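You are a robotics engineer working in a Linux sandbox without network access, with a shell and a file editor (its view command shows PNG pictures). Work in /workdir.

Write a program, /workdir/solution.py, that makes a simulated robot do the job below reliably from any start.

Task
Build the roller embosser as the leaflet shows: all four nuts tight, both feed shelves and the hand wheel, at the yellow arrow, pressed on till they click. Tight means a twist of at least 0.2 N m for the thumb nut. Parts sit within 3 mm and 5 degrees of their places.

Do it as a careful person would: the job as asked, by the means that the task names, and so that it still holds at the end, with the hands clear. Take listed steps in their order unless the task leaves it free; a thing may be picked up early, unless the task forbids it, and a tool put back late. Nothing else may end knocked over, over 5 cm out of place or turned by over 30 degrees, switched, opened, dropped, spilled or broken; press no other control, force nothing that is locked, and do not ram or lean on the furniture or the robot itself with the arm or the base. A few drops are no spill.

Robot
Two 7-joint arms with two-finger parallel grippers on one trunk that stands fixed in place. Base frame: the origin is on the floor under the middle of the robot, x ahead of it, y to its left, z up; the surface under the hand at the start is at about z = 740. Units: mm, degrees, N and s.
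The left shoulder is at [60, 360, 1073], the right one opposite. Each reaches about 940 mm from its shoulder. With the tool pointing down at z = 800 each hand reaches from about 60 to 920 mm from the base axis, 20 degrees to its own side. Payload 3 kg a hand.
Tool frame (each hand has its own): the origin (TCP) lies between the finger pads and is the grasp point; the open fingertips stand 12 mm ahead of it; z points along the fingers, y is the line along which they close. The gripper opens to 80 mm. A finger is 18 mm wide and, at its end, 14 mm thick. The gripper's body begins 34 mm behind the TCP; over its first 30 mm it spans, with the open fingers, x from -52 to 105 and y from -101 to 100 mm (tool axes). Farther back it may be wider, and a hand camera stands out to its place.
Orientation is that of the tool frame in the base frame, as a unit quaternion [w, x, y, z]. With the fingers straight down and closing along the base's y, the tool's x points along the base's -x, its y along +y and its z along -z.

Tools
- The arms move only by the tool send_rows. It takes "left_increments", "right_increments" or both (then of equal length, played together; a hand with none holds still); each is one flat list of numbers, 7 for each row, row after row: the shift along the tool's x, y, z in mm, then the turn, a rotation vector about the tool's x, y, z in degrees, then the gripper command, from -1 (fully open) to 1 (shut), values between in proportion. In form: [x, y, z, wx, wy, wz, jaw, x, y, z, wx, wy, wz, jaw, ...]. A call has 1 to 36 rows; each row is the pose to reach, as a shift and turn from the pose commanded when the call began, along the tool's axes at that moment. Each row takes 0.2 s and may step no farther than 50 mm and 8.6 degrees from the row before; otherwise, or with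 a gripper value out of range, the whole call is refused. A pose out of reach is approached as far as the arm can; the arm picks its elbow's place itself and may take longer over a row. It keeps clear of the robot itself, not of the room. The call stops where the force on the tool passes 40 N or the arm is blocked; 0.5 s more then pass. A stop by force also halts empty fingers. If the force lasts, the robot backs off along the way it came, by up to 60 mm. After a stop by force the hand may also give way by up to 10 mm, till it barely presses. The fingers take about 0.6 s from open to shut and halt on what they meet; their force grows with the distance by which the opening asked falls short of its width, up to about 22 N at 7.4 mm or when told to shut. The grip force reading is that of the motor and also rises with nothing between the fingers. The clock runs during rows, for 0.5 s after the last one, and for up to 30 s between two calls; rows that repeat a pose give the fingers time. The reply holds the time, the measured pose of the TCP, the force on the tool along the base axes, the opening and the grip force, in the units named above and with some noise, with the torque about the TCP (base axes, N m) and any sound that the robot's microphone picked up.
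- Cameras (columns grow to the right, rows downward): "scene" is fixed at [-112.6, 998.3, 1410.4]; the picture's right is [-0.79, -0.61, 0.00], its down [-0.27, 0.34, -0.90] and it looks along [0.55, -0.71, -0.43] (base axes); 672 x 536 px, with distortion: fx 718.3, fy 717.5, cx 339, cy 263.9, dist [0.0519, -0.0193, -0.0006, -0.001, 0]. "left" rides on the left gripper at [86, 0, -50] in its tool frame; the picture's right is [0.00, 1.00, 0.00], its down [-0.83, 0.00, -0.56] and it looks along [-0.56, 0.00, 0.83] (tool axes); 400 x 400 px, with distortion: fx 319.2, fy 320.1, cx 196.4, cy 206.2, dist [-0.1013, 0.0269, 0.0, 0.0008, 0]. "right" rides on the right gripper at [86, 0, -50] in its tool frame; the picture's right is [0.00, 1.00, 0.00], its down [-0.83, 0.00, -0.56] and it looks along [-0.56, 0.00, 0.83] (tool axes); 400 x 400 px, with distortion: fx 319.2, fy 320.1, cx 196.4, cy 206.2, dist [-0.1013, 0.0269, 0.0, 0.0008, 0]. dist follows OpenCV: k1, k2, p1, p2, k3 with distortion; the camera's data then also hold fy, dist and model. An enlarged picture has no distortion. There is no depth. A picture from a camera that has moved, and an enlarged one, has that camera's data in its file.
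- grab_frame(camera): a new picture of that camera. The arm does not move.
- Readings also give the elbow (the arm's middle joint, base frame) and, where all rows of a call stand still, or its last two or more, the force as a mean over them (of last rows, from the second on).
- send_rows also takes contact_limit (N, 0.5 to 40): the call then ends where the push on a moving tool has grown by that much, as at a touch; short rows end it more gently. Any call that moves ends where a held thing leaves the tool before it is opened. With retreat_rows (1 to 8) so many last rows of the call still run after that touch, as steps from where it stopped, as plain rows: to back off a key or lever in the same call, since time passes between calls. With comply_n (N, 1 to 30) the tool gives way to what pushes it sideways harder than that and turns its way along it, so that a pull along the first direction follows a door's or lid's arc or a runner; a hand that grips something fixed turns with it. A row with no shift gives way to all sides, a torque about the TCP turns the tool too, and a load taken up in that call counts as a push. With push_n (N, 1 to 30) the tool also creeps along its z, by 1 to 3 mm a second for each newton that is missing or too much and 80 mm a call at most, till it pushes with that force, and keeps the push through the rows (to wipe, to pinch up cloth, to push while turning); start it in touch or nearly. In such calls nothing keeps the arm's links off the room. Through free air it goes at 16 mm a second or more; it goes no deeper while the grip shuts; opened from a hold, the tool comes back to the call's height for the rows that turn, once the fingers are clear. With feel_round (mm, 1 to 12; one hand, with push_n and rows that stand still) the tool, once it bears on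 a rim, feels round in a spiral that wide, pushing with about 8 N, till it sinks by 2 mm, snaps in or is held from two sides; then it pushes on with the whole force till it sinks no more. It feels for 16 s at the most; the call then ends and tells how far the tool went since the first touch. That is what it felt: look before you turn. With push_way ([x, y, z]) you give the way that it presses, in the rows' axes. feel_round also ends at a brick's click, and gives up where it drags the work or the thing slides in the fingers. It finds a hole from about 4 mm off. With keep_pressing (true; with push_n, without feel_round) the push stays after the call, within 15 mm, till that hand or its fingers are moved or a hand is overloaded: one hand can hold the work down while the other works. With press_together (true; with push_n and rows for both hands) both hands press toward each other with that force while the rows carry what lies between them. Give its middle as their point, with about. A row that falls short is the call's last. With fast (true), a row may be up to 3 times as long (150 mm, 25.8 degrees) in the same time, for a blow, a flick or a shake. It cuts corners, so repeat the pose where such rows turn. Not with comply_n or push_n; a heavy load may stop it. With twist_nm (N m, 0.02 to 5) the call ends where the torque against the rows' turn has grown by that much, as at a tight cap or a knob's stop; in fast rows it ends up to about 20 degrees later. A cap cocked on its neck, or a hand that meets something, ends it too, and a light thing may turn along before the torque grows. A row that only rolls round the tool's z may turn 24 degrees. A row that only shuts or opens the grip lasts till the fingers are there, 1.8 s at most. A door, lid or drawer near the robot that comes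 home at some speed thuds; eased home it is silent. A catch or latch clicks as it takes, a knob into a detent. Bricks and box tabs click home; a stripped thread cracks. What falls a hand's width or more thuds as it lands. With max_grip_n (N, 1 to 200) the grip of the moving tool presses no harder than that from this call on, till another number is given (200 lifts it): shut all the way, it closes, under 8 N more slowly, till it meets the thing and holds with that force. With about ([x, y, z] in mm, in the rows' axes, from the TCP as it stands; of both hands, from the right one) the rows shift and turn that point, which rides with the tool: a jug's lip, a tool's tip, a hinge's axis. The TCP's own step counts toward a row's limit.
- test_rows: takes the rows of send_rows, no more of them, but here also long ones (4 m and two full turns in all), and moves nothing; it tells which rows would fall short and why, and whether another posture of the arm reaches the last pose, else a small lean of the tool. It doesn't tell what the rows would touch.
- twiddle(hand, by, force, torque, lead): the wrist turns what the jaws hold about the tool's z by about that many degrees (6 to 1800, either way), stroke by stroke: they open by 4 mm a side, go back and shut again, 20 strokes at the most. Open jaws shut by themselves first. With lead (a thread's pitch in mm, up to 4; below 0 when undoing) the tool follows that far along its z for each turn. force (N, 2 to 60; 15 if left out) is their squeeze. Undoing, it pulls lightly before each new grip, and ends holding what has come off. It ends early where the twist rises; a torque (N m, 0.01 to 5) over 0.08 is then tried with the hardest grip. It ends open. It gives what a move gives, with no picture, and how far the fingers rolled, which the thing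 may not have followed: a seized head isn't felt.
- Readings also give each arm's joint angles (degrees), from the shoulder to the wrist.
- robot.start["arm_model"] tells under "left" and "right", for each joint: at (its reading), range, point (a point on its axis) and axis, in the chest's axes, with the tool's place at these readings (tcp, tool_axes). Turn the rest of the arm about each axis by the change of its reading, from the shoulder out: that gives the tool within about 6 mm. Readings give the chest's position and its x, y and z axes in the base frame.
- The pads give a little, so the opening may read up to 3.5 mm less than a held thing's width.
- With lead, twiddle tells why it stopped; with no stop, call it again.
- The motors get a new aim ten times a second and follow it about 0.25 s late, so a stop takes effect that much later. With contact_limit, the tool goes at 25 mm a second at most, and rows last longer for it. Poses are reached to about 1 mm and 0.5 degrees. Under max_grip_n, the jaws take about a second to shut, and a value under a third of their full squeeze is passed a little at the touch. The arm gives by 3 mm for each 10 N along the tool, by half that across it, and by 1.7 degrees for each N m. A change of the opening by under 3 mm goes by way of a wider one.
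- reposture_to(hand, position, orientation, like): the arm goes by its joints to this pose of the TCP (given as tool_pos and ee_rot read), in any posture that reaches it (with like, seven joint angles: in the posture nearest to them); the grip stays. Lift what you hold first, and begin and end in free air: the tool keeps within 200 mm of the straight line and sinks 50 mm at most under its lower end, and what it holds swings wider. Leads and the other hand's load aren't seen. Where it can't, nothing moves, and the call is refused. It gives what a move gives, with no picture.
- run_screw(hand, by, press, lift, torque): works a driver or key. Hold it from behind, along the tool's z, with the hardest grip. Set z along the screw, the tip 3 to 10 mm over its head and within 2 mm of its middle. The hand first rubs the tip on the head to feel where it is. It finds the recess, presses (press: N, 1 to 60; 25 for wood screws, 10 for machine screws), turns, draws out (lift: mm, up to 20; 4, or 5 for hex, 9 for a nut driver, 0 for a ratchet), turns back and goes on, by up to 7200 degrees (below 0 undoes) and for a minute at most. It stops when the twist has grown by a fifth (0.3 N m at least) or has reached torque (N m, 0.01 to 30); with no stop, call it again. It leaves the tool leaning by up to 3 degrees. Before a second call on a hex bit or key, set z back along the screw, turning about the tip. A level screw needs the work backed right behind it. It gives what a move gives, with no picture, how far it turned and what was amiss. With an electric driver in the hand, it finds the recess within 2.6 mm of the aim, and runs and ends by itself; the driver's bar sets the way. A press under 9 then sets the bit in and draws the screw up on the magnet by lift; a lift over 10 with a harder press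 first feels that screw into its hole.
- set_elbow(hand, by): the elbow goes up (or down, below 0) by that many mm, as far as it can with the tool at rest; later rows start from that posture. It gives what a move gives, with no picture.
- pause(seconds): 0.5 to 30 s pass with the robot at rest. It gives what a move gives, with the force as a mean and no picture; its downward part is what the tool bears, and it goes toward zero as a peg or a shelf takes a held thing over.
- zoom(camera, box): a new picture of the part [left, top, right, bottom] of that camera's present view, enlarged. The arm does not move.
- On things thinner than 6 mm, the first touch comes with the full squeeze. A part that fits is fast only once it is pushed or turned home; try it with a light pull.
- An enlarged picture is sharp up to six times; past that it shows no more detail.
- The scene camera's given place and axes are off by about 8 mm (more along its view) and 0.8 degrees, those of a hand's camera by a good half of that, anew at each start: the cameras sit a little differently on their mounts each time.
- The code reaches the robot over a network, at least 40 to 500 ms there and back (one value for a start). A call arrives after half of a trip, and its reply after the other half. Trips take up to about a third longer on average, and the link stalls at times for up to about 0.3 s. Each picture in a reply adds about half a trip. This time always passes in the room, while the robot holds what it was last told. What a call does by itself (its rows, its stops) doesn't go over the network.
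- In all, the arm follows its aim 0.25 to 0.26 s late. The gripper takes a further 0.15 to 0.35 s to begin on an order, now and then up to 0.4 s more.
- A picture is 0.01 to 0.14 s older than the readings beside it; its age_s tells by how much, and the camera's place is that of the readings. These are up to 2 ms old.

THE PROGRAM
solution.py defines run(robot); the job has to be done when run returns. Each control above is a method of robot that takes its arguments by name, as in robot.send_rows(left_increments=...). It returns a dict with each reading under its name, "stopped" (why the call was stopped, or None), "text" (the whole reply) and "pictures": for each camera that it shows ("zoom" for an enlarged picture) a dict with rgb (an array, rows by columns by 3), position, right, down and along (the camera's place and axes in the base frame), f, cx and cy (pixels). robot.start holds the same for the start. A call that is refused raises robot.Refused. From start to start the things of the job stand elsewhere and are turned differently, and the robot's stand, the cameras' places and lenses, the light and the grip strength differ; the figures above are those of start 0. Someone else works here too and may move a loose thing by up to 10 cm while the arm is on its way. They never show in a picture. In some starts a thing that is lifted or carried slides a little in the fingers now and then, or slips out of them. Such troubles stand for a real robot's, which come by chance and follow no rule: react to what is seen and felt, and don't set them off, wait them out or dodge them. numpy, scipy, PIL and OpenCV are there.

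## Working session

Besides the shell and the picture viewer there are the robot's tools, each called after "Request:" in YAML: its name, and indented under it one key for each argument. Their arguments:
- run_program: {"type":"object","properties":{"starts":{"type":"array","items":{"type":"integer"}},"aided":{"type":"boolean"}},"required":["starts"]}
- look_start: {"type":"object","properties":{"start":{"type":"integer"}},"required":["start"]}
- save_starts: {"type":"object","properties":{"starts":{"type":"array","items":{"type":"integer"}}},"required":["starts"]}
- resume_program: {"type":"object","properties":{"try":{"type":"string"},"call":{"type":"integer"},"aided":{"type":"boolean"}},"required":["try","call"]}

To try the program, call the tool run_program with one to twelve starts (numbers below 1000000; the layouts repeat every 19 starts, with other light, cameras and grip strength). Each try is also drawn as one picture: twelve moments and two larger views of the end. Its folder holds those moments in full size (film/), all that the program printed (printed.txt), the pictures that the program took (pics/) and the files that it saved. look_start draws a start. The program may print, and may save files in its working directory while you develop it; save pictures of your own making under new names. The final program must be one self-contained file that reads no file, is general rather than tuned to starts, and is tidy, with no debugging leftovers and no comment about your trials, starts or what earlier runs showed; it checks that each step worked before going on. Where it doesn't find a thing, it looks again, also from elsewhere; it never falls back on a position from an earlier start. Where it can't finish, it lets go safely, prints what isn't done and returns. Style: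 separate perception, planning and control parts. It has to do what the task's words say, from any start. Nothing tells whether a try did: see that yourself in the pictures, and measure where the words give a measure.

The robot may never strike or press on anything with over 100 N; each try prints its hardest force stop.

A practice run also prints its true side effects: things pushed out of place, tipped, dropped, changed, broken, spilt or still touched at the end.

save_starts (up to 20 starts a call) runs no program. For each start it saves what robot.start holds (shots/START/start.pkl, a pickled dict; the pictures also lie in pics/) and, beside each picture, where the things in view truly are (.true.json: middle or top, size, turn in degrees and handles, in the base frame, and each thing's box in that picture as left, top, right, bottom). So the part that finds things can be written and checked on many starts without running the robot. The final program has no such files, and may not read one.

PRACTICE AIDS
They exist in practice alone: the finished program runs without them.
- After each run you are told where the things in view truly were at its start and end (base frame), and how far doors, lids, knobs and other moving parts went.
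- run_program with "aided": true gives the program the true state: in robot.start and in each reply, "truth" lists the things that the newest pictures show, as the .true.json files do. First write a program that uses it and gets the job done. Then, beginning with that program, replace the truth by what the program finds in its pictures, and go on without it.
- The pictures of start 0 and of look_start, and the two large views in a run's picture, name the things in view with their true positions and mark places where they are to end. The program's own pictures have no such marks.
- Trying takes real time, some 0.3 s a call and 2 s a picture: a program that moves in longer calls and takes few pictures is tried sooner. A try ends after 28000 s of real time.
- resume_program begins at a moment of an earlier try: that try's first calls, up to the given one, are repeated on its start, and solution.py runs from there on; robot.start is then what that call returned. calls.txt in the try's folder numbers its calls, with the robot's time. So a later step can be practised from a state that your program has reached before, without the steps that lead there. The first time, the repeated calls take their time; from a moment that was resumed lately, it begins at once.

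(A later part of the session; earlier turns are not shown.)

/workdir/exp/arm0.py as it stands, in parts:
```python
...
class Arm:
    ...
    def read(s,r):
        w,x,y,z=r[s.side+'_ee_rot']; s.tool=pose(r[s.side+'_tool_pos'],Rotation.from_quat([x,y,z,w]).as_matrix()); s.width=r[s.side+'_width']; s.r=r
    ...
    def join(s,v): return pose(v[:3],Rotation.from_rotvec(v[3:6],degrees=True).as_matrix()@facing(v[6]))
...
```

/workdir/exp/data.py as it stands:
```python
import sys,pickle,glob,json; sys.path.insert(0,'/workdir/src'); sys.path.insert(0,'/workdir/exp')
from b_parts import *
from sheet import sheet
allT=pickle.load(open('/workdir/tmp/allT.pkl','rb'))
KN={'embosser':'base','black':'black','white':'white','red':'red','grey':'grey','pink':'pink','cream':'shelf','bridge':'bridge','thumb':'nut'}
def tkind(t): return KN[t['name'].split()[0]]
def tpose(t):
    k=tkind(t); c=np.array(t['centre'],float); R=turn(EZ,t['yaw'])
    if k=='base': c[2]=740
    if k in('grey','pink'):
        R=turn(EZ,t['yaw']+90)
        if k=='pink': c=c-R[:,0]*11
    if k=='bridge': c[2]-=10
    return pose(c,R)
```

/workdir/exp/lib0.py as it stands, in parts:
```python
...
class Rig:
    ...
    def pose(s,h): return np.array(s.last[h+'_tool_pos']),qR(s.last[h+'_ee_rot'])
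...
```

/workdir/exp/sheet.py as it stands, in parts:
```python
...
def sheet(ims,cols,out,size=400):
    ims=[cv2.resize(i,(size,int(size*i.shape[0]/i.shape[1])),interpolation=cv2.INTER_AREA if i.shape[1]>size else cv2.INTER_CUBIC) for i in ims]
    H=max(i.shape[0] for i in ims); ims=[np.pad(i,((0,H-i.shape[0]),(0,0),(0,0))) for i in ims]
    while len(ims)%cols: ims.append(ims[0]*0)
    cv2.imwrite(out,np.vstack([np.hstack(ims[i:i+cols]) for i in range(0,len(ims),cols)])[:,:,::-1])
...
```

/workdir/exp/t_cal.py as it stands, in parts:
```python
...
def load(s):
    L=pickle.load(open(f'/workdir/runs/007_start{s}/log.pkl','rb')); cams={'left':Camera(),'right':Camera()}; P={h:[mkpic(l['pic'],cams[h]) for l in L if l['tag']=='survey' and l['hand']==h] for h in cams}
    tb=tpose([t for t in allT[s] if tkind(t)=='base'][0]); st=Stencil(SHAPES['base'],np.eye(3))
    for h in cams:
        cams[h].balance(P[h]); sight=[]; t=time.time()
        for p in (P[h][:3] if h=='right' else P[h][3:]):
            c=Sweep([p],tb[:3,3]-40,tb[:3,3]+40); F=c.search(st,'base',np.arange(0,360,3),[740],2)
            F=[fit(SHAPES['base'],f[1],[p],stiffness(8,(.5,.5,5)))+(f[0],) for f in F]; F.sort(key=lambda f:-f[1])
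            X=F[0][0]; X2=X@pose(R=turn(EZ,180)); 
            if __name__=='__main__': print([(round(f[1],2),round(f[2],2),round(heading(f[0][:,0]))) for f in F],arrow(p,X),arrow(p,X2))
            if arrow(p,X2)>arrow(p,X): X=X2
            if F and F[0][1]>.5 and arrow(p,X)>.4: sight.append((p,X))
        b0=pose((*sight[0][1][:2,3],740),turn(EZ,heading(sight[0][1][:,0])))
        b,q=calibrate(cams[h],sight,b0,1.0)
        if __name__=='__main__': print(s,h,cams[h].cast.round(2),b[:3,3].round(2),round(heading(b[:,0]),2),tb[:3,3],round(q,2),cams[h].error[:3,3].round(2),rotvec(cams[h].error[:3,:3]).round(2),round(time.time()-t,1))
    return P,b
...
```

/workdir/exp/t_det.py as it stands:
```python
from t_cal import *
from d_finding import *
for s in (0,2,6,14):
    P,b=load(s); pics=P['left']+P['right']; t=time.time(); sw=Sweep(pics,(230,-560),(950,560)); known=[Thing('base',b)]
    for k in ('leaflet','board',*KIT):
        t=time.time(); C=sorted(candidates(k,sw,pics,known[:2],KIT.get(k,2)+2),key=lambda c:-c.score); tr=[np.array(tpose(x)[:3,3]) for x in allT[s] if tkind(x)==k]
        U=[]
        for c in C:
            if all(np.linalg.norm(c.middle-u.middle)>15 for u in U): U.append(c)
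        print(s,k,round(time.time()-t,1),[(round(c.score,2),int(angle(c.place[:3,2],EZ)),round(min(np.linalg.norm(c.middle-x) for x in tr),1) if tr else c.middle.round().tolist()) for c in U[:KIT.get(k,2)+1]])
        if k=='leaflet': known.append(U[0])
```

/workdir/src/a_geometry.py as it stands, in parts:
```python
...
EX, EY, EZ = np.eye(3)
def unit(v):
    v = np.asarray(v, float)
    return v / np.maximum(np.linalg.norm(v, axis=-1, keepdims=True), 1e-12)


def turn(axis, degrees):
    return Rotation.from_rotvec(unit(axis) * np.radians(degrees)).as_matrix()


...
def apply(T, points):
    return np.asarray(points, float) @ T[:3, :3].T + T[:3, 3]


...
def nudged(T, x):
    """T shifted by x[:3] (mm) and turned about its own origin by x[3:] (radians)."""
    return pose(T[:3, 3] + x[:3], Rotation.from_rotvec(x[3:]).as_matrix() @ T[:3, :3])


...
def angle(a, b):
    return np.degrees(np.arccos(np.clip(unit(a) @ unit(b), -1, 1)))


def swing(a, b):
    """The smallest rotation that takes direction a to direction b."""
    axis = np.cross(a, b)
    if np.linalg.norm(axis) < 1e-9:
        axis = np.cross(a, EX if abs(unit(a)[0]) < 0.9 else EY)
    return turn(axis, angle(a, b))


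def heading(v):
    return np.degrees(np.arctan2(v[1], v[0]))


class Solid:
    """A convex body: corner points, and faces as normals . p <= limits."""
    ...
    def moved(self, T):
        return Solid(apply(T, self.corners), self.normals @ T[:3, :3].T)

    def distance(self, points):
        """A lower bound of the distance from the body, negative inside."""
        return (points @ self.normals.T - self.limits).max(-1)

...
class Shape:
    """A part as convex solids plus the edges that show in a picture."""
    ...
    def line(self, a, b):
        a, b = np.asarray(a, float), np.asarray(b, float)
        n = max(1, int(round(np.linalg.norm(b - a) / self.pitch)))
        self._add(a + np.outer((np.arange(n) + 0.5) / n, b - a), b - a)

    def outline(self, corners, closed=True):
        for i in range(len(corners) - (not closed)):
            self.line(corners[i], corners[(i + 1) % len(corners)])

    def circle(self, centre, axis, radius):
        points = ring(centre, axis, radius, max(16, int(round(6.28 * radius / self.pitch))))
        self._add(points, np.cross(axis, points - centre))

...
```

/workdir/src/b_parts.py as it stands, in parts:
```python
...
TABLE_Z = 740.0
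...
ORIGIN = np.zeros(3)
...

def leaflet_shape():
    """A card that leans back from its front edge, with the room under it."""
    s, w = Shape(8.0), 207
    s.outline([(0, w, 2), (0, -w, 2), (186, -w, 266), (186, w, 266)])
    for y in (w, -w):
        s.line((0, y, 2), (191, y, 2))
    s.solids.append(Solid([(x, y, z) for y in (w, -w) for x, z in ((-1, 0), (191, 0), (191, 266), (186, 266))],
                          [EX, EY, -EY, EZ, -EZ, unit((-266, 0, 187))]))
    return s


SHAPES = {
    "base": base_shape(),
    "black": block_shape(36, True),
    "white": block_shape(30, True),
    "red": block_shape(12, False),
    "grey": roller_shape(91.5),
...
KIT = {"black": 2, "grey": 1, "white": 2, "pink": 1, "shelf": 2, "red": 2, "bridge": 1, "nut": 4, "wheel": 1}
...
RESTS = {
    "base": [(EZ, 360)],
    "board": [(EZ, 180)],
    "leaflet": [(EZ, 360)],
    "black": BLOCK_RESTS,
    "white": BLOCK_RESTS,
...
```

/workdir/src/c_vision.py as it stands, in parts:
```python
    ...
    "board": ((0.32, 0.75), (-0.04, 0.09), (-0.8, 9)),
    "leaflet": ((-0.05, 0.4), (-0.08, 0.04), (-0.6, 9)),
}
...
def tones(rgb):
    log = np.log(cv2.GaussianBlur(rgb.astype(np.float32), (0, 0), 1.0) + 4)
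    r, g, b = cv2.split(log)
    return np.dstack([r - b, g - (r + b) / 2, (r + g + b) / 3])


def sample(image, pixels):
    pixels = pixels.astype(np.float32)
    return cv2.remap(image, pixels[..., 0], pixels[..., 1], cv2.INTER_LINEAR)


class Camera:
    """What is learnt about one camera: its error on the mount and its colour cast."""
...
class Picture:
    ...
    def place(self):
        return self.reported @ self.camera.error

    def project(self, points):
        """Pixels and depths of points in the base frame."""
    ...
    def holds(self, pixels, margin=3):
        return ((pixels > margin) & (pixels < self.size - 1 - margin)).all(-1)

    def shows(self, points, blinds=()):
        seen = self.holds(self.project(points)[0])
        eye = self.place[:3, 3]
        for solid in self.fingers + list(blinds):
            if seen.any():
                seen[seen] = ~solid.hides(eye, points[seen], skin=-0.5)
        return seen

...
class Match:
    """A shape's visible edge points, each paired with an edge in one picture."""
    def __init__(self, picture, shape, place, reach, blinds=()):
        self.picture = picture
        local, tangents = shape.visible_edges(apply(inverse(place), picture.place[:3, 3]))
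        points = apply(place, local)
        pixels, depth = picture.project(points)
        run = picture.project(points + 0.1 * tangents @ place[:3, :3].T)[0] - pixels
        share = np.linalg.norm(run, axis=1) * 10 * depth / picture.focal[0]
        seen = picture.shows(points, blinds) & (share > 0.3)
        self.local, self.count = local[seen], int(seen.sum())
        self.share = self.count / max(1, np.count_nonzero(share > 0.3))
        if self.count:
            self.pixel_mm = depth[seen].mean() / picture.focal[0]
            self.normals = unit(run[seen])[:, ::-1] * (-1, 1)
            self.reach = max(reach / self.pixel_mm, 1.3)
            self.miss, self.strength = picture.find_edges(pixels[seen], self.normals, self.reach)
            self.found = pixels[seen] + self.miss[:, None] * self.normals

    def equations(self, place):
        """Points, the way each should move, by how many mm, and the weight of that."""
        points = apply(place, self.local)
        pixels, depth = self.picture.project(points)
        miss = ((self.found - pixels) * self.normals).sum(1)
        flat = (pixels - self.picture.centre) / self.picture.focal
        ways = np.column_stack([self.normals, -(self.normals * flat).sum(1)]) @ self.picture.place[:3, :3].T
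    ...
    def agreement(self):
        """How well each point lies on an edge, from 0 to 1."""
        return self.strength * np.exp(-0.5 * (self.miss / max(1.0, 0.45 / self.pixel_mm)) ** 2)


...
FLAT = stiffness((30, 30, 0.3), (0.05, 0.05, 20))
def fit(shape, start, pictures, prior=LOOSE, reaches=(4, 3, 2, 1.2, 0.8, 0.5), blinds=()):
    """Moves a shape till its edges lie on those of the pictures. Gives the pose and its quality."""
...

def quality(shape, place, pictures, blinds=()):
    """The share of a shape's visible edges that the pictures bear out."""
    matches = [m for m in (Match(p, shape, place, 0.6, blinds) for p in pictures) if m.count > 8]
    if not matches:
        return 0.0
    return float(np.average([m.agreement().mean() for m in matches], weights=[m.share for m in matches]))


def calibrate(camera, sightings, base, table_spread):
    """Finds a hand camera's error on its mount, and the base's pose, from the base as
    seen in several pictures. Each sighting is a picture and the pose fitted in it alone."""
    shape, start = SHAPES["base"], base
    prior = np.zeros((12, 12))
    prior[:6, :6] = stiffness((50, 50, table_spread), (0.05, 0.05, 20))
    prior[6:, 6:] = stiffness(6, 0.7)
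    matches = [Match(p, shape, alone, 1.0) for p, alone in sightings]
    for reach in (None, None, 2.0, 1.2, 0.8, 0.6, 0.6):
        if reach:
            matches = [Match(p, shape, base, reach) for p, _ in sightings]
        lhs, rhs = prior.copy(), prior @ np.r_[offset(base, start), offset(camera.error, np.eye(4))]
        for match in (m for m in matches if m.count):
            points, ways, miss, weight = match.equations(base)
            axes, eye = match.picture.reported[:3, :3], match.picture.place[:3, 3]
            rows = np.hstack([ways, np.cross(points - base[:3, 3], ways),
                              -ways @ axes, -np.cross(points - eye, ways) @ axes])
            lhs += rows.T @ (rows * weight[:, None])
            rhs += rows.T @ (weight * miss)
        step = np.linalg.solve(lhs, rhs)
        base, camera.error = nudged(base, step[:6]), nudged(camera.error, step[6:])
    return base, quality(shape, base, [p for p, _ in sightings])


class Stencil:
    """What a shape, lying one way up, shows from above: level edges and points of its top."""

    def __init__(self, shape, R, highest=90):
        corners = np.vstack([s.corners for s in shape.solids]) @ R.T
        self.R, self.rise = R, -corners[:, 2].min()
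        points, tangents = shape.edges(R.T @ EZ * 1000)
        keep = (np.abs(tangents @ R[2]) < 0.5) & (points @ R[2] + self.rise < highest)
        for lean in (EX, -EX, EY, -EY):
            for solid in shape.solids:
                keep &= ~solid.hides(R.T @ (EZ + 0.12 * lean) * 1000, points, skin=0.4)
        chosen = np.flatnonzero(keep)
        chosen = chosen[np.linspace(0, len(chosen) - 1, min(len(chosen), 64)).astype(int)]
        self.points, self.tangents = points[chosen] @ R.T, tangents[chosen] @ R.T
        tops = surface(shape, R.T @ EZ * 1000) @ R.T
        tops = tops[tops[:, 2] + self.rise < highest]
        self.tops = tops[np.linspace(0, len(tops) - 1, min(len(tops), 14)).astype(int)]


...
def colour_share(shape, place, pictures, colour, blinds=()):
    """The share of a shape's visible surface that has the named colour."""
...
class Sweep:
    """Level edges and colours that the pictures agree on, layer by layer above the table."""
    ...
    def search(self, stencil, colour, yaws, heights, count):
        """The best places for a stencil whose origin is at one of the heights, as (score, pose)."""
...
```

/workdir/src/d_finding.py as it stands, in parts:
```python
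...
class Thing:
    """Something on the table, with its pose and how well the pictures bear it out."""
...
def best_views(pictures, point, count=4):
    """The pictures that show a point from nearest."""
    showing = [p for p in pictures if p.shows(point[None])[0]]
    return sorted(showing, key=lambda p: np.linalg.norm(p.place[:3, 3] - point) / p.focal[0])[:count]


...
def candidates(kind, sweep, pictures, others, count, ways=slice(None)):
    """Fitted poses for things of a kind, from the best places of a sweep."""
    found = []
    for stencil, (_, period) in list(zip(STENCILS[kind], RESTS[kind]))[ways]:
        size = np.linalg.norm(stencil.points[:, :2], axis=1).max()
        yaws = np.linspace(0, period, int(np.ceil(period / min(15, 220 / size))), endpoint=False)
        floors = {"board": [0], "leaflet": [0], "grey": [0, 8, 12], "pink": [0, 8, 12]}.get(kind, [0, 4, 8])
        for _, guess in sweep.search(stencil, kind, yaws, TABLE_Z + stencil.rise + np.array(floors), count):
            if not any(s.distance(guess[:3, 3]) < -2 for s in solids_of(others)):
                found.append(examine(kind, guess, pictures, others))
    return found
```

```bash
cd /workdir/exp && cat > m_leaf.py <<'E'
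from t_cal import *
P,b=load(14)
X=pose((713.1,-4,740),turn(EZ,.12)); X,q=fit(SHAPES['leaflet'],X,P['left']+P['right'],FLAT); print(X[:3,3],q)
d=unit((186,0,264)); g=np.mgrid[340:-20:-1,230:-230:-1].transpose(1,2,0); pts=g[...,:1]*d+g[...,1:]*EY+(0,0,2)
st=pickle.load(open('/workdir/shots/4/start.pkl','rb')); sc=Picture(st['pictures']['scene'],Camera())
ims=[sample(p.rgb,p.project(apply(X,pts))[0]) for p in (P['right'][2],P['left'][3],P['right'][4])]
X4=pose((818,-87,740),turn(EZ,-2))@pose((-95,0,0)); ims.append(sample(sc.rgb,sc.project(apply(X4,pts))[0]))
for im in ims: im[40::50,:12]=(255,0,0); im[:12,30::50]=(255,0,0)
sheet(ims,2,'/workdir/tmp/s.png',690)
for p in (P['right'][2],P['left'][3]):
    t=tones(p.rgb)-np.r_[p.camera.cast,np.percentile(tones(p.rgb)[...,2],60)]; u=p.project(apply(X,pts[250:335,30:430]))[0].reshape(-1,2); u=u[p.holds(u)]; print(np.percentile(sample(t.astype(np.float32),u[None,::3])[0],[20,50,80],axis=0).round(2).tolist())
E
python m_leaf.py
```

```text
[712.70753647  -2.27549144 741.71091577] 0.6701858093061992
[[0.07, -0.02, -0.2], [0.09, -0.02, 0.28], [0.15, 0.02, 0.52]]
[[0.09, -0.02, -0.12], [0.11, -0.02, 0.29], [0.14, -0.0, 0.43]]
```

View /workdir/tmp/s.png

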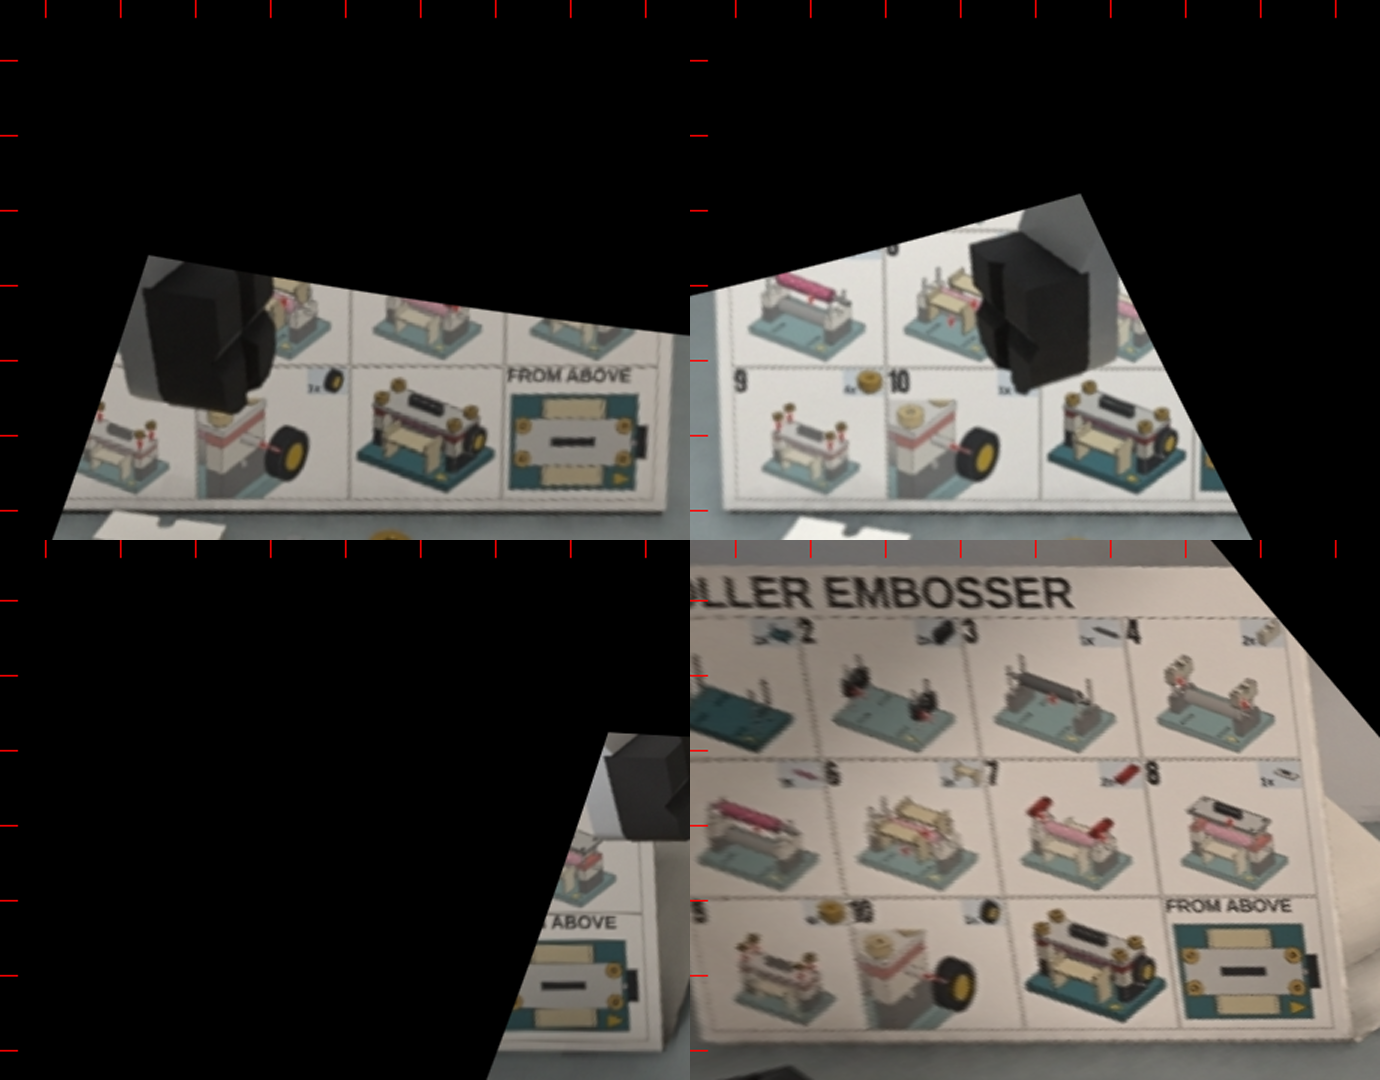

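```bash
cd /workdir/exp && cat > m_leaf.py <<'E'
from t_cal import *
P,b=load(14); pics=P['left']+P['right']
for lean in (26,28,30,32,34):
    s=Shape(6.0); d=np.array([np.sin(np.radians(lean)),0,np.cos(np.radians(lean))]); o=np.array([0,0,4.]); w=208*EY
    s.outline([o+w+300*d,o+w,o-w,o-w+300*d],closed=False)
    X,q=fit(s,pose((713.1,-3,740),turn(EZ,.12)),pics,FLAT); print(lean,X[:3,3].round(1),round(q,3))
    if lean==30: X30,d30=X,d
g=np.mgrid[340:-20:-1,230:-230:-1].transpose(1,2,0); pts=g[...,:1]*d30+g[...,1:]*EY+o
st=pickle.load(open('/workdir/shots/4/start.pkl','rb')); sc=Picture(st['pictures']['scene'],Camera())
ims=[sample(p.rgb,p.project(apply(X30,pts))[0]) for p in (P['left'][3],)]
X4=pose((818,-87,740),turn(EZ,-2))@pose((-95,0,0)); ims.append(sample(sc.rgb,sc.project(apply(X4,pts))[0]))
for im in ims: im[40::50,:12]=(255,0,0); im[:12,30::50]=(255,0,0)
sheet(ims,2,'/workdir/tmp/s.png',690)
E
python m_leaf.py
```

```text
26 [711.6  -4.3 740.9] 0.748
28 [712.   -3.5 740.6] 0.736
30 [711.8  -3.4 740.7] 0.755
32 [711.6  -3.6 740.9] 0.746
34 [711.5  -2.7 740.9] 0.736
```

View /workdir/tmp/s.png

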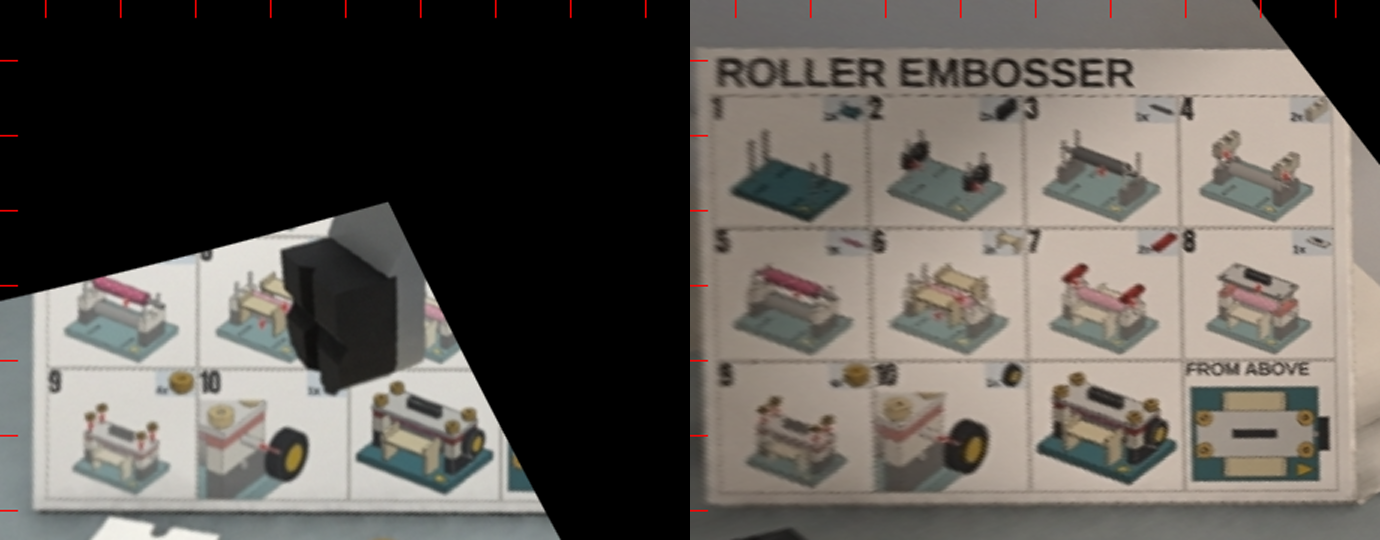

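```bash
cd /workdir && python - <<'E'
s=open('src/b_parts.py').read()
a=s.index("def leaflet_shape"); b=s.index("SHAPES = {")
s=s[:a]+'''def leaflet_shape():
    """A card that leans back by 30 degrees from its front edge, with the room under it."""
    s, w = Shape(8.0), 208
    s.outline([(0, w, 4), (0, -w, 4), (152, -w, 267), (152, w, 267)])
    s.line((47.5, w, 86.3), (47.5, -w, 86.3))
    for y in (w, -w):
        s.line((0, y, 2), (191, y, 2))
    corners = [(x, y, z) for y in (w, -w) for x, z in ((-2.3, 0), (191, 0), (191, 267), (152, 267))]
    s.solids.append(Solid(corners, [EX, -EX, EY, -EY, EZ, -EZ, turn(EY, 30) @ -EX]))
    return s


'''+s[b:]
open('src/b_parts.py','w').write(s)
s=open('src/c_vision.py').read()
s=s.replace('"leaflet": ((-0.05, 0.4), (-0.08, 0.04), (-0.6, 9))','"leaflet": ((0.05, 0.3), (-0.08, -0.005), (-0.3, 9))').replace("highest=90","highest=105")
open('src/c_vision.py','w').write(s)
s=open('src/d_finding.py').read()
s=s.replace("        floors =","        if kind == \"leaflet\":\n            yaws = yaws[np.cos(np.radians(yaws)) > 0.8]\n        floors =")
open('src/d_finding.py','w').write(s)
E
cd exp && python t_det.py 2>&1 | sed 's/np.float64//g'
```

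```text
0 leaflet 2.7 [(0.57, 0, [823.0, 4.0, 741.0]), (0.48, 0, [817.0, -84.0, 740.0]), (0.03, 0, [332.0, -262.0, 740.0])]
0 board 2.5 [(0.61, 0, [585.0, 211.0, 743.0]), (0.6, 0, [590.0, -311.0, 743.0]), (0.43, 0, [535.0, 210.0, 743.0])]
0 black 9.9 [(0.66, 0, (1.7)), (0.65, 0, (1.0)), (0.51, 96, (505.9))]
0 grey 2.1 [(0.53, 4, (2.1)), (0.4, 1, (24.0))]
0 white 3.8 [(0.68, 1, (1.7)), (0.62, 0, (1.8)), (0.47, 72, (583.8))]
0 pink 2.5 [(0.55, 2, (1.4)), (0.45, 5, (22.5))]
0 shelf 9.5 [(0.69, 13, (2.0)), (0.61, 3, (2.5)), (0.43, 168, (477.9))]
0 red 2.5 [(0.77, 1, (1.2)), (0.76, 1, (1.7)), (0.55, 117, (16.8))]
0 bridge 4.0 [(0.65, 0, (3.0)), (0.38, 1, (15.6))]
0 nut 6.6 [(0.69, 1, (2.8)), (0.64, 59, (1.9)), (0.56, 5, (1.4)), (0.42, 118, (3.1)), (0.17, 118, (225.5))]
0 wheel 1.8 [(0.5, 8, [607.0, -310.0, 772.0]), (0.45, 0, [273.0, 159.0, 772.0])]
2 leaflet 2.3 [(0.5, 0, [713.0, 14.0, 740.0]), (0.44, 0, [712.0, 37.0, 740.0]), (0.43, 0, [715.0, -83.0, 740.0])]
2 board 1.7 [(0.6, 0, [485.0, 260.0, 743.0]), (0.44, 0, [438.0, 260.0, 744.0]), (0.42, 0, [510.0, 260.0, 744.0])]
2 black 9.4 [(0.72, 75, (411.8)), (0.68, 0, (0.7)), (0.68, 85, (407.3))]
2 grey 2.0 [(0.64, 0, (2.1)), (0.47, 1, (21.2))]
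2 white 3.4 [(0.62, 1, (1.2)), (0.61, 179, (1.5)), (0.6, 91, (549.0))]
2 pink 2.2 [(0.68, 7, (2.4)), (0.53, 7, (21.6))]
2 shelf 9.5 [(0.63, 1, (0.7)), (0.59, 4, (2.0)), (0.44, 15, (17.8))]
2 red 3.7 [(0.72, 1, (2.0)), (0.68, 7, (0.7)), (0.43, 1, (15.6))]
2 bridge 5.1 [(0.67, 0, (1.9)), (0.39, 1, (17.2))]
2 nut 5.9 [(0.74, 5, (2.5)), (0.72, 3, (3.0)), (0.69, 8, (2.3)), (0.64, 8, (1.3))]
2 wheel 1.7 [(0.58, 13, [496.0, -285.0, 773.0]), (0.44, 2, [300.0, 355.0, 766.0])]
6 leaflet 2.4 [(0.47, 0, [783.0, -77.0, 739.0]), (0.43, 0, [783.0, -113.0, 739.0]), (0.43, 0, [783.0, -133.0, 740.0])]
6 board 1.9 [(0.59, 0, [585.0, -311.0, 743.0]), (0.45, 0, [584.0, 211.0, 743.0]), (0.32, 0, [564.0, 211.0, 744.0])]
6 black 10.1 [(0.71, 2, (2.2)), (0.7, 2, (1.9)), (0.57, 87, (486.9))]
6 grey 2.6 [(0.56, 5, (2.0)), (0.33, 2, (20.6))]
6 white 4.1 [(0.69, 1, (2.2)), (0.64, 0, (2.0)), (0.46, 81, (634.6))]
6 pink 2.0 [(0.61, 1, (2.2)), (0.48, 0, (22.5))]
6 shelf 7.8 [(0.65, 4, (1.8)), (0.57, 4, (1.3)), (0.27, 1, (534.9))]
6 red 4.0 [(0.75, 1, (2.4)), (0.74, 8, (1.8)), (0.43, 1, (17.2))]
6 bridge 4.9 [(0.52, 2, (4.5)), (0.35, 155, (529.4))]
6 nut 6.4 [(0.7, 5, (2.4)), (0.7, 3, (2.3)), (0.66, 7, (2.4)), (0.4, 42, (1.2)), (0.2, 133, (17.8))]
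6 wheel 1.5 [(0.55, 2, [601.0, -310.0, 773.0]), (0.43, 11, [232.0, -287.0, 770.0])]
14 leaflet 2.3 [(0.52, 0, [712.0, 28.0, 741.0]), (0.46, 0, [712.0, 46.0, 741.0]), (0.41, 0, [712.0, -94.0, 741.0])]
14 board 1.9 [(0.67, 0, [485.0, 210.0, 744.0]), (0.62, 0, [486.0, -324.0, 743.0]), (0.46, 0, [437.0, 210.0, 744.0])]
14 black 8.4 [(0.73, 1, (0.3)), (0.7, 77, (583.2)), (0.66, 0, (0.9))]
14 grey 1.6 [(0.58, 1, (2.6)), (0.41, 1, (14.8))]
14 white 4.0 [(0.69, 178, (0.8)), (0.65, 89, (573.3)), (0.58, 89, (0.5))]
14 pink 2.3 [(0.51, 5, (2.8)), (0.4, 2, (21.7))]
14 shelf 9.0 [(0.59, 0, (0.5)), (0.54, 0, (0.4)), (0.38, 81, (326.5))]
14 red 2.8 [(0.82, 2, (0.4)), (0.71, 6, (2.2)), (0.43, 2, (15.7))]
14 bridge 5.8 [(0.76, 0, (2.0)), (0.44, 0, (18.2))]
14 nut 6.6 [(0.7, 11, (2.2)), (0.68, 3, (0.6)), (0.64, 4, (1.0)), (0.39, 89, (0.9)), (0.16, 44, (17.6))]
14 wheel 1.9 [(0.52, 4, [502.0, -324.0, 774.0]), (0.5, 13, [274.0, 200.0, 757.0])]
```

```bash
cd /workdir/exp && cat > t_v.py <<'E'
from t_cal import *
from d_finding import *
def crop(p,th,size=130,out=330):
    u,d=p.project(th.middle[None]); u=u[0]; r=size/2*p.focal[0]/d[0]; z=out/2/r
    M=np.array([[z,0,out/2-z*u[0]],[0,z,out/2-z*u[1]]]); im=cv2.warpAffine(p.rgb,M,(out,out),flags=cv2.INTER_CUBIC); im=np.clip(im*(170/max(60,np.percentile(im,90))),0,255).astype(np.uint8)
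    m=Match(p,th.shape,th.place,.6)
    if m.count:
        for q,w in zip(p.project(apply(th.place,m.local))[0],m.agreement()): cv2.circle(im,tuple(int(round(x*8)) for x in M@np.r_[q,1]),7,(0,255,0) if w>.4 else (255,0,0),-1,cv2.LINE_AA,3)
    cv2.putText(im,f'{th.kind} {th.score:.2f} {angle(th.place[:3,2],EZ):.0f}',(3,14),0,.5,(255,255,0),1); return im
if __name__=='__main__':
    ims=[]
    for s,ks in ((2,(('black',0),('black',2),('wheel',0))),(14,(('black',1),('white',0),('white',1),('nut',3),('grey',0)))):
        P,b=load(s); pics=P['left']+P['right']; sw=Sweep(pics,(230,-560),(950,560)); U={}
        for k,i in ks:
            if k not in U:
                U[k]=[]
                for c in sorted(candidates(k,sw,pics,[Thing('base',b)],KIT[k]+2),key=lambda c:-c.score):
                    if all(np.linalg.norm(c.middle-u.middle)>15 for u in U[k]): U[k].append(c)
            c=U[k][i]; v=best_views(pics,c.middle); ims+=[crop(p,c,{'nut':60,'grey':210}.get(k,120)) for p in (v*2)[:2]]
    sheet(ims,4,'/workdir/tmp/s.png',330)
E
python t_v.py
```

```text
(no output)
```

View /workdir/tmp/s.png

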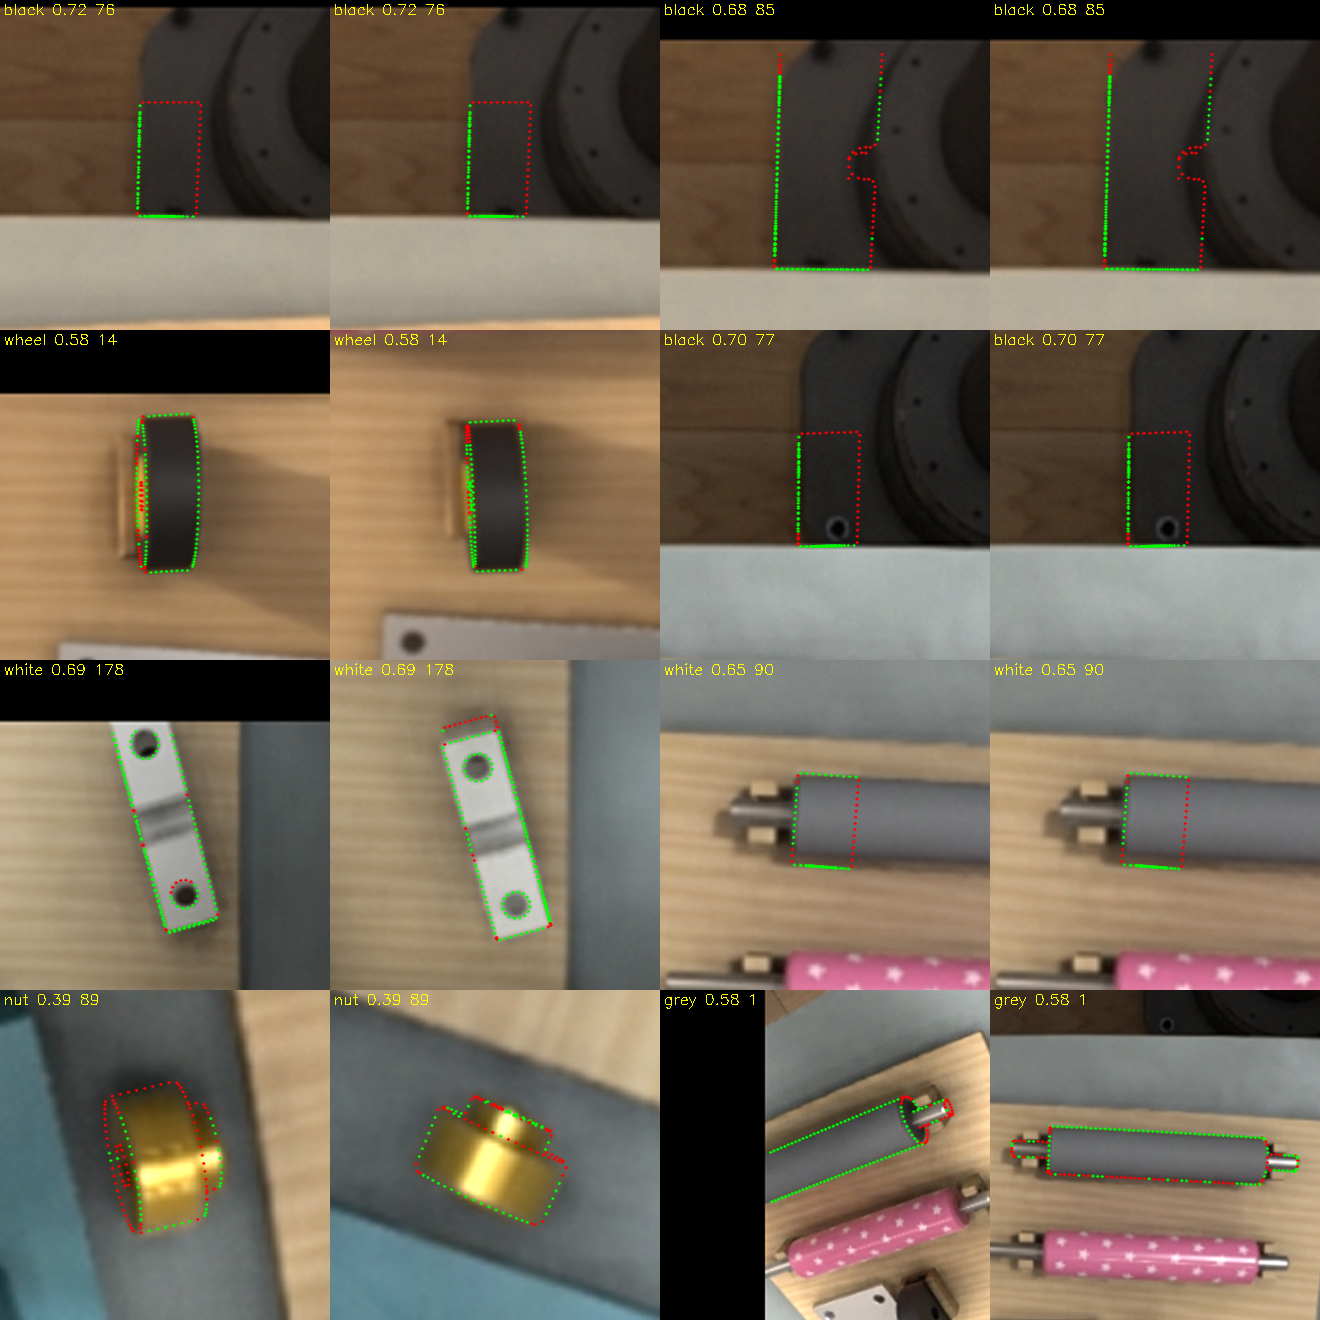

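```bash
cd /workdir && python - <<'E'
s=open('src/c_vision.py').read()
s=s.replace("""            self.found = pixels[seen] + self.miss[:, None] * self.normals
""","""            self.found = pixels[seen] + self.miss[:, None] * self.normals
            spacing = shape.pitch * share[seen] / self.pixel_mm
            apart = pixels[seen, None] - pixels[seen]
            across = (apart * self.normals[:, None]).sum(2) ** 2
            lengthwise = ((apart ** 2).sum(2) - across) / np.maximum(spacing, 2)[:, None] ** 2
            crowd = np.exp(-across / 4 - np.pi * lengthwise).sum(1)
            self.length = np.maximum(spacing, 2) * self.pixel_mm / crowd
""")
a=s.index("def quality("); b=s.index("def calibrate(")
s=s[:a]+'''def support(shape, place, pictures, blinds=()):
    """The share of a shape's visible edges that the pictures bear out, and their length in mm."""
    matches = [m for m in (Match(p, shape, place, 0.6, blinds) for p in pictures) if m.count > 8]
    if not matches:
        return 0.0, 0.0
    shares = [m.share for m in matches]
    return (float(np.average([np.average(m.agreement(), weights=m.length) for m in matches], weights=shares)),
            float(np.average([m.length.sum() for m in matches], weights=shares)))


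def quality(shape, place, pictures, blinds=()):
    return support(shape, place, pictures, blinds)[0]


'''+s[b:]
open('src/c_vision.py','w').write(s)
E
cat > src/d_finding.py <<'E'
from c_vision import *  # module

PLAUSIBLE = 0.3


class Thing:
    """Something on the table, with its pose and how well the pictures bear it out."""

    def __init__(self, kind, place, score=1.0, evidence=0.0):
        self.kind, self.place, self.score, self.evidence = kind, place, score, evidence
        self.shape = SHAPES[kind]
        self.solids = [s.moved(place) for s in self.shape.solids]
        self.middle = place[:3, 3]

    def overlaps(self, other, depth=4.0):
        for a, b in ((self, other), (other, self)):
            points = np.vstack([apply(a.place, a.shape.points), [s.middle for s in a.solids]])
            if any((s.distance(points) < -depth).any() for s in b.solids):
                return True
        return np.linalg.norm(self.middle - other.middle) < 12

    def bottom(self):
        return min(s.corners[:, 2].min() for s in self.solids)


def solids_of(things):
    return [s for thing in things for s in thing.solids]


def squared_up(kind, place):
    """The same pose of a round or reversible part, with its own z as near upward as can be."""
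    R = place[:3, :3]
    if kind in ("grey", "pink", "wheel") and abs(R[2, 0]) < 0.9:
        y = unit(np.cross(EZ, R[:, 0]))
        R = np.column_stack([R[:, 0], y, np.cross(R[:, 0], y)])
    elif kind == "nut" and abs(R[2, 2]) < 0.9:
        y = unit(np.cross(R[:, 2], EZ))
        R = np.column_stack([np.cross(y, R[:, 2]), y, R[:, 2]])
    elif kind == "red" and R[2, 2] < 0:
        R = R @ turn(EY, 180)
    return pose(place[:3, 3], R)


STENCILS = {kind: [Stencil(SHAPES[kind], swing(up, EZ)) for up, _ in ways] for kind, ways in RESTS.items()}


def best_views(pictures, point, count=4):
    """The pictures that show a point from nearest."""
    showing = [p for p in pictures if p.shows(point[None])[0]]
    return sorted(showing, key=lambda p: np.linalg.norm(p.place[:3, 3] - point) / p.focal[0])[:count]


def rated(kind, place, pictures, blinds):
    share, length = support(SHAPES[kind], place, pictures, blinds)
    trust = colour_share(SHAPES[kind], place, pictures, kind, blinds) ** 0.5
    trust *= (1 if len(pictures) > 1 else 0.85) * (1 if place[2, 2] > 0.9 else 0.9)
    return Thing(kind, place, share * trust, (share - 0.25) * length * trust)


def examine(kind, guess, pictures, others):
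    """Fits a thing near a guess of its pose; a loose part may lie a little askew."""
    shape = SHAPES[kind]
    if kind not in KIT:
        place = fit(shape, guess, pictures, FLAT, (10, 8, 5, 3, 2, 1))[0]
        return rated(kind, place, pictures, ())
    pictures = best_views(pictures, guess[:3, 3])
    blinds = [s for s in solids_of(others) if s.distance(guess[:3, 3]) < 120]
    place, score = fit(shape, guess, pictures, blinds=blinds)
    if 0.33 < score < 0.6:
        for axis in (EX, EY, -EX, -EY):
            other = fit(shape, nudged(guess, np.r_[ORIGIN, 0.2 * axis]), pictures, blinds=blinds)
            if other[1] > score + 0.02:
                place, score = other
    return rated(kind, squared_up(kind, place), pictures, blinds)


def candidates(kind, sweep, pictures, others, count):
    """Fitted poses for things of a kind, from the best places of a sweep."""
    guesses = []
    for stencil, (_, period) in zip(STENCILS[kind], RESTS[kind]):
        size = np.linalg.norm(stencil.points[:, :2], axis=1).max()
        yaws = np.linspace(0, period, int(np.ceil(period / min(15, 250 / size))), endpoint=False)
        if kind == "leaflet":
            yaws = yaws[np.cos(np.radians(yaws)) > 0.8]
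        floors = [0] if kind not in KIT else [0, 8, 12] if kind in ("grey", "pink") else [0, 4, 8]
        guesses += sweep.search(stencil, kind, yaws, TABLE_Z + stencil.rise + np.array(floors), count)
    filled = [s for s in solids_of(others) if s.radius > 20]
    guesses = [(score, g) for score, g in guesses if all(s.distance(g[:3, 3]) > -2 for s in filled)]
    guesses.sort(key=lambda g: -g[0])
    found = [examine(kind, guess, pictures, others) for _, guess in guesses[:3 * count]]
    return [t for t in found if t.score > PLAUSIBLE and t.bottom() > TABLE_Z - 7]


def find(wanted, pictures, low, high, others):
    """Up to the wanted number of each kind within a rectangle of the table. Where
    two readings claim the same room, the one that explains more edges wins."""
    sweep = Sweep(pictures, low, high)
    pool = [t for kind, n in wanted.items()
            for t in candidates(kind, sweep, pictures, others, n + 2 if kind in KIT else 12)]
    found = []
    for thing in sorted(pool, key=lambda t: -t.evidence):
        room = wanted[thing.kind] > sum(t.kind == thing.kind for t in found)
        rivals = found + [t for t in others if t.kind != "board"]
        if thing.kind == "board":
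            room &= all(t.kind != "board" or np.linalg.norm(t.middle - thing.middle) > 240 for t in found)
        elif any(t.kind != "board" and thing.overlaps(t) for t in rivals):
            continue
        if room:
            found.append(thing)
    return found
E
cat > exp/t_det.py <<'E'
from t_cal import *
from d_finding import *
def report(s,F):
    out=[]
    for k in KIT:
        tr=[(tpose(x)[:3,3],x['tilt']) for x in allT[s] if tkind(x)==k]; o=[]
        for c in (f for f in F if f.kind==k):
            a=int(angle(c.place[:3,2],EZ))
            if tr:
                p,tl=min(tr,key=lambda x:np.linalg.norm(c.middle-x[0])); e=np.linalg.norm(c.middle-p); tl-=90*(k in('grey','pink'))
                o.append(f'{c.score:.2f}'+(f'!e{e:.0f}' if e>4 else '')+(f'!t{a}/{tl}' if abs(a-tl)>9 else ''))
            else: o.append(f'{c.score:.2f}@{c.middle.round().astype(int).tolist()},{heading(c.place[:,0]):.0f}')
        out.append(k[:3]+' '+' '.join(o)+' MISSING'*(len(o)<KIT[k]))
    return '; '.join(out)
if __name__=='__main__':
  for s in (0,2,6,14):
    P,b=load(s); pics=P['left']+P['right']; t=time.time(); known=[Thing('base',b)]
    known+=find({'leaflet':1,'board':2},pics,(230,-560),(950,560),known); t1=time.time()-t
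    F=find(KIT,pics,(230,-560),(950,560),known)
    print(s,round(t1),round(time.time()-t),[(k.kind[0],round(k.score,2),k.middle[:2].round().tolist()) for k in known[1:]],report(s,F))
E
cd exp && python t_det.py 2>&1 | sed 's/np.float64//g'
```

```text
0 8 64 [('b', 0.6, [585.0, 211.0]), ('b', 0.59, [590.0, -311.0]), ('l', 0.58, [824.0, 12.0])] bla 0.70 0.68; gre 0.58; whi 0.73 0.65; pin 0.57; she 0.68 0.70; red 0.83 0.79; bri 0.69; nut 0.72 0.58 0.58 0.35!t170/48; whe 0.46@[607, -310, 772],92
2 8 62 [('b', 0.59, [485.0, 260.0]), ('b', 0.5, [479.0, -287.0]), ('l', 0.5, [713.0, 14.0])] bla 0.70 0.60; gre 0.67; whi 0.69 0.62; pin 0.70; she 0.62 0.66; red 0.71 0.73; bri 0.69; nut 0.74 0.72 0.68 0.69; whe 0.68@[496, -285, 773],-87
6 7 67 [('b', 0.58, [585.0, -311.0]), ('b', 0.46, [584.0, 211.0]), ('l', 0.47, [783.0, -76.0])] bla 0.75 0.75; gre 0.58; whi 0.71 0.66; pin 0.66; she 0.70 0.55; red 0.77 0.79; bri 0.57!e4; nut 0.71 0.71 0.67 0.31!e5!t62/90; whe 0.58@[601, -310, 773],90
14 7 68 [('b', 0.67, [485.0, 210.0]), ('b', 0.61, [486.0, -324.0]), ('l', 0.52, [712.0, 28.0])] bla 0.69 0.74; gre 0.62; whi 0.67 0.57; pin 0.55; she 0.63 0.62; red 0.84 0.76; bri 0.81; nut 0.69 0.69!t11/0 0.64 0.39; whe 0.54@[502, -324, 774],87
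```

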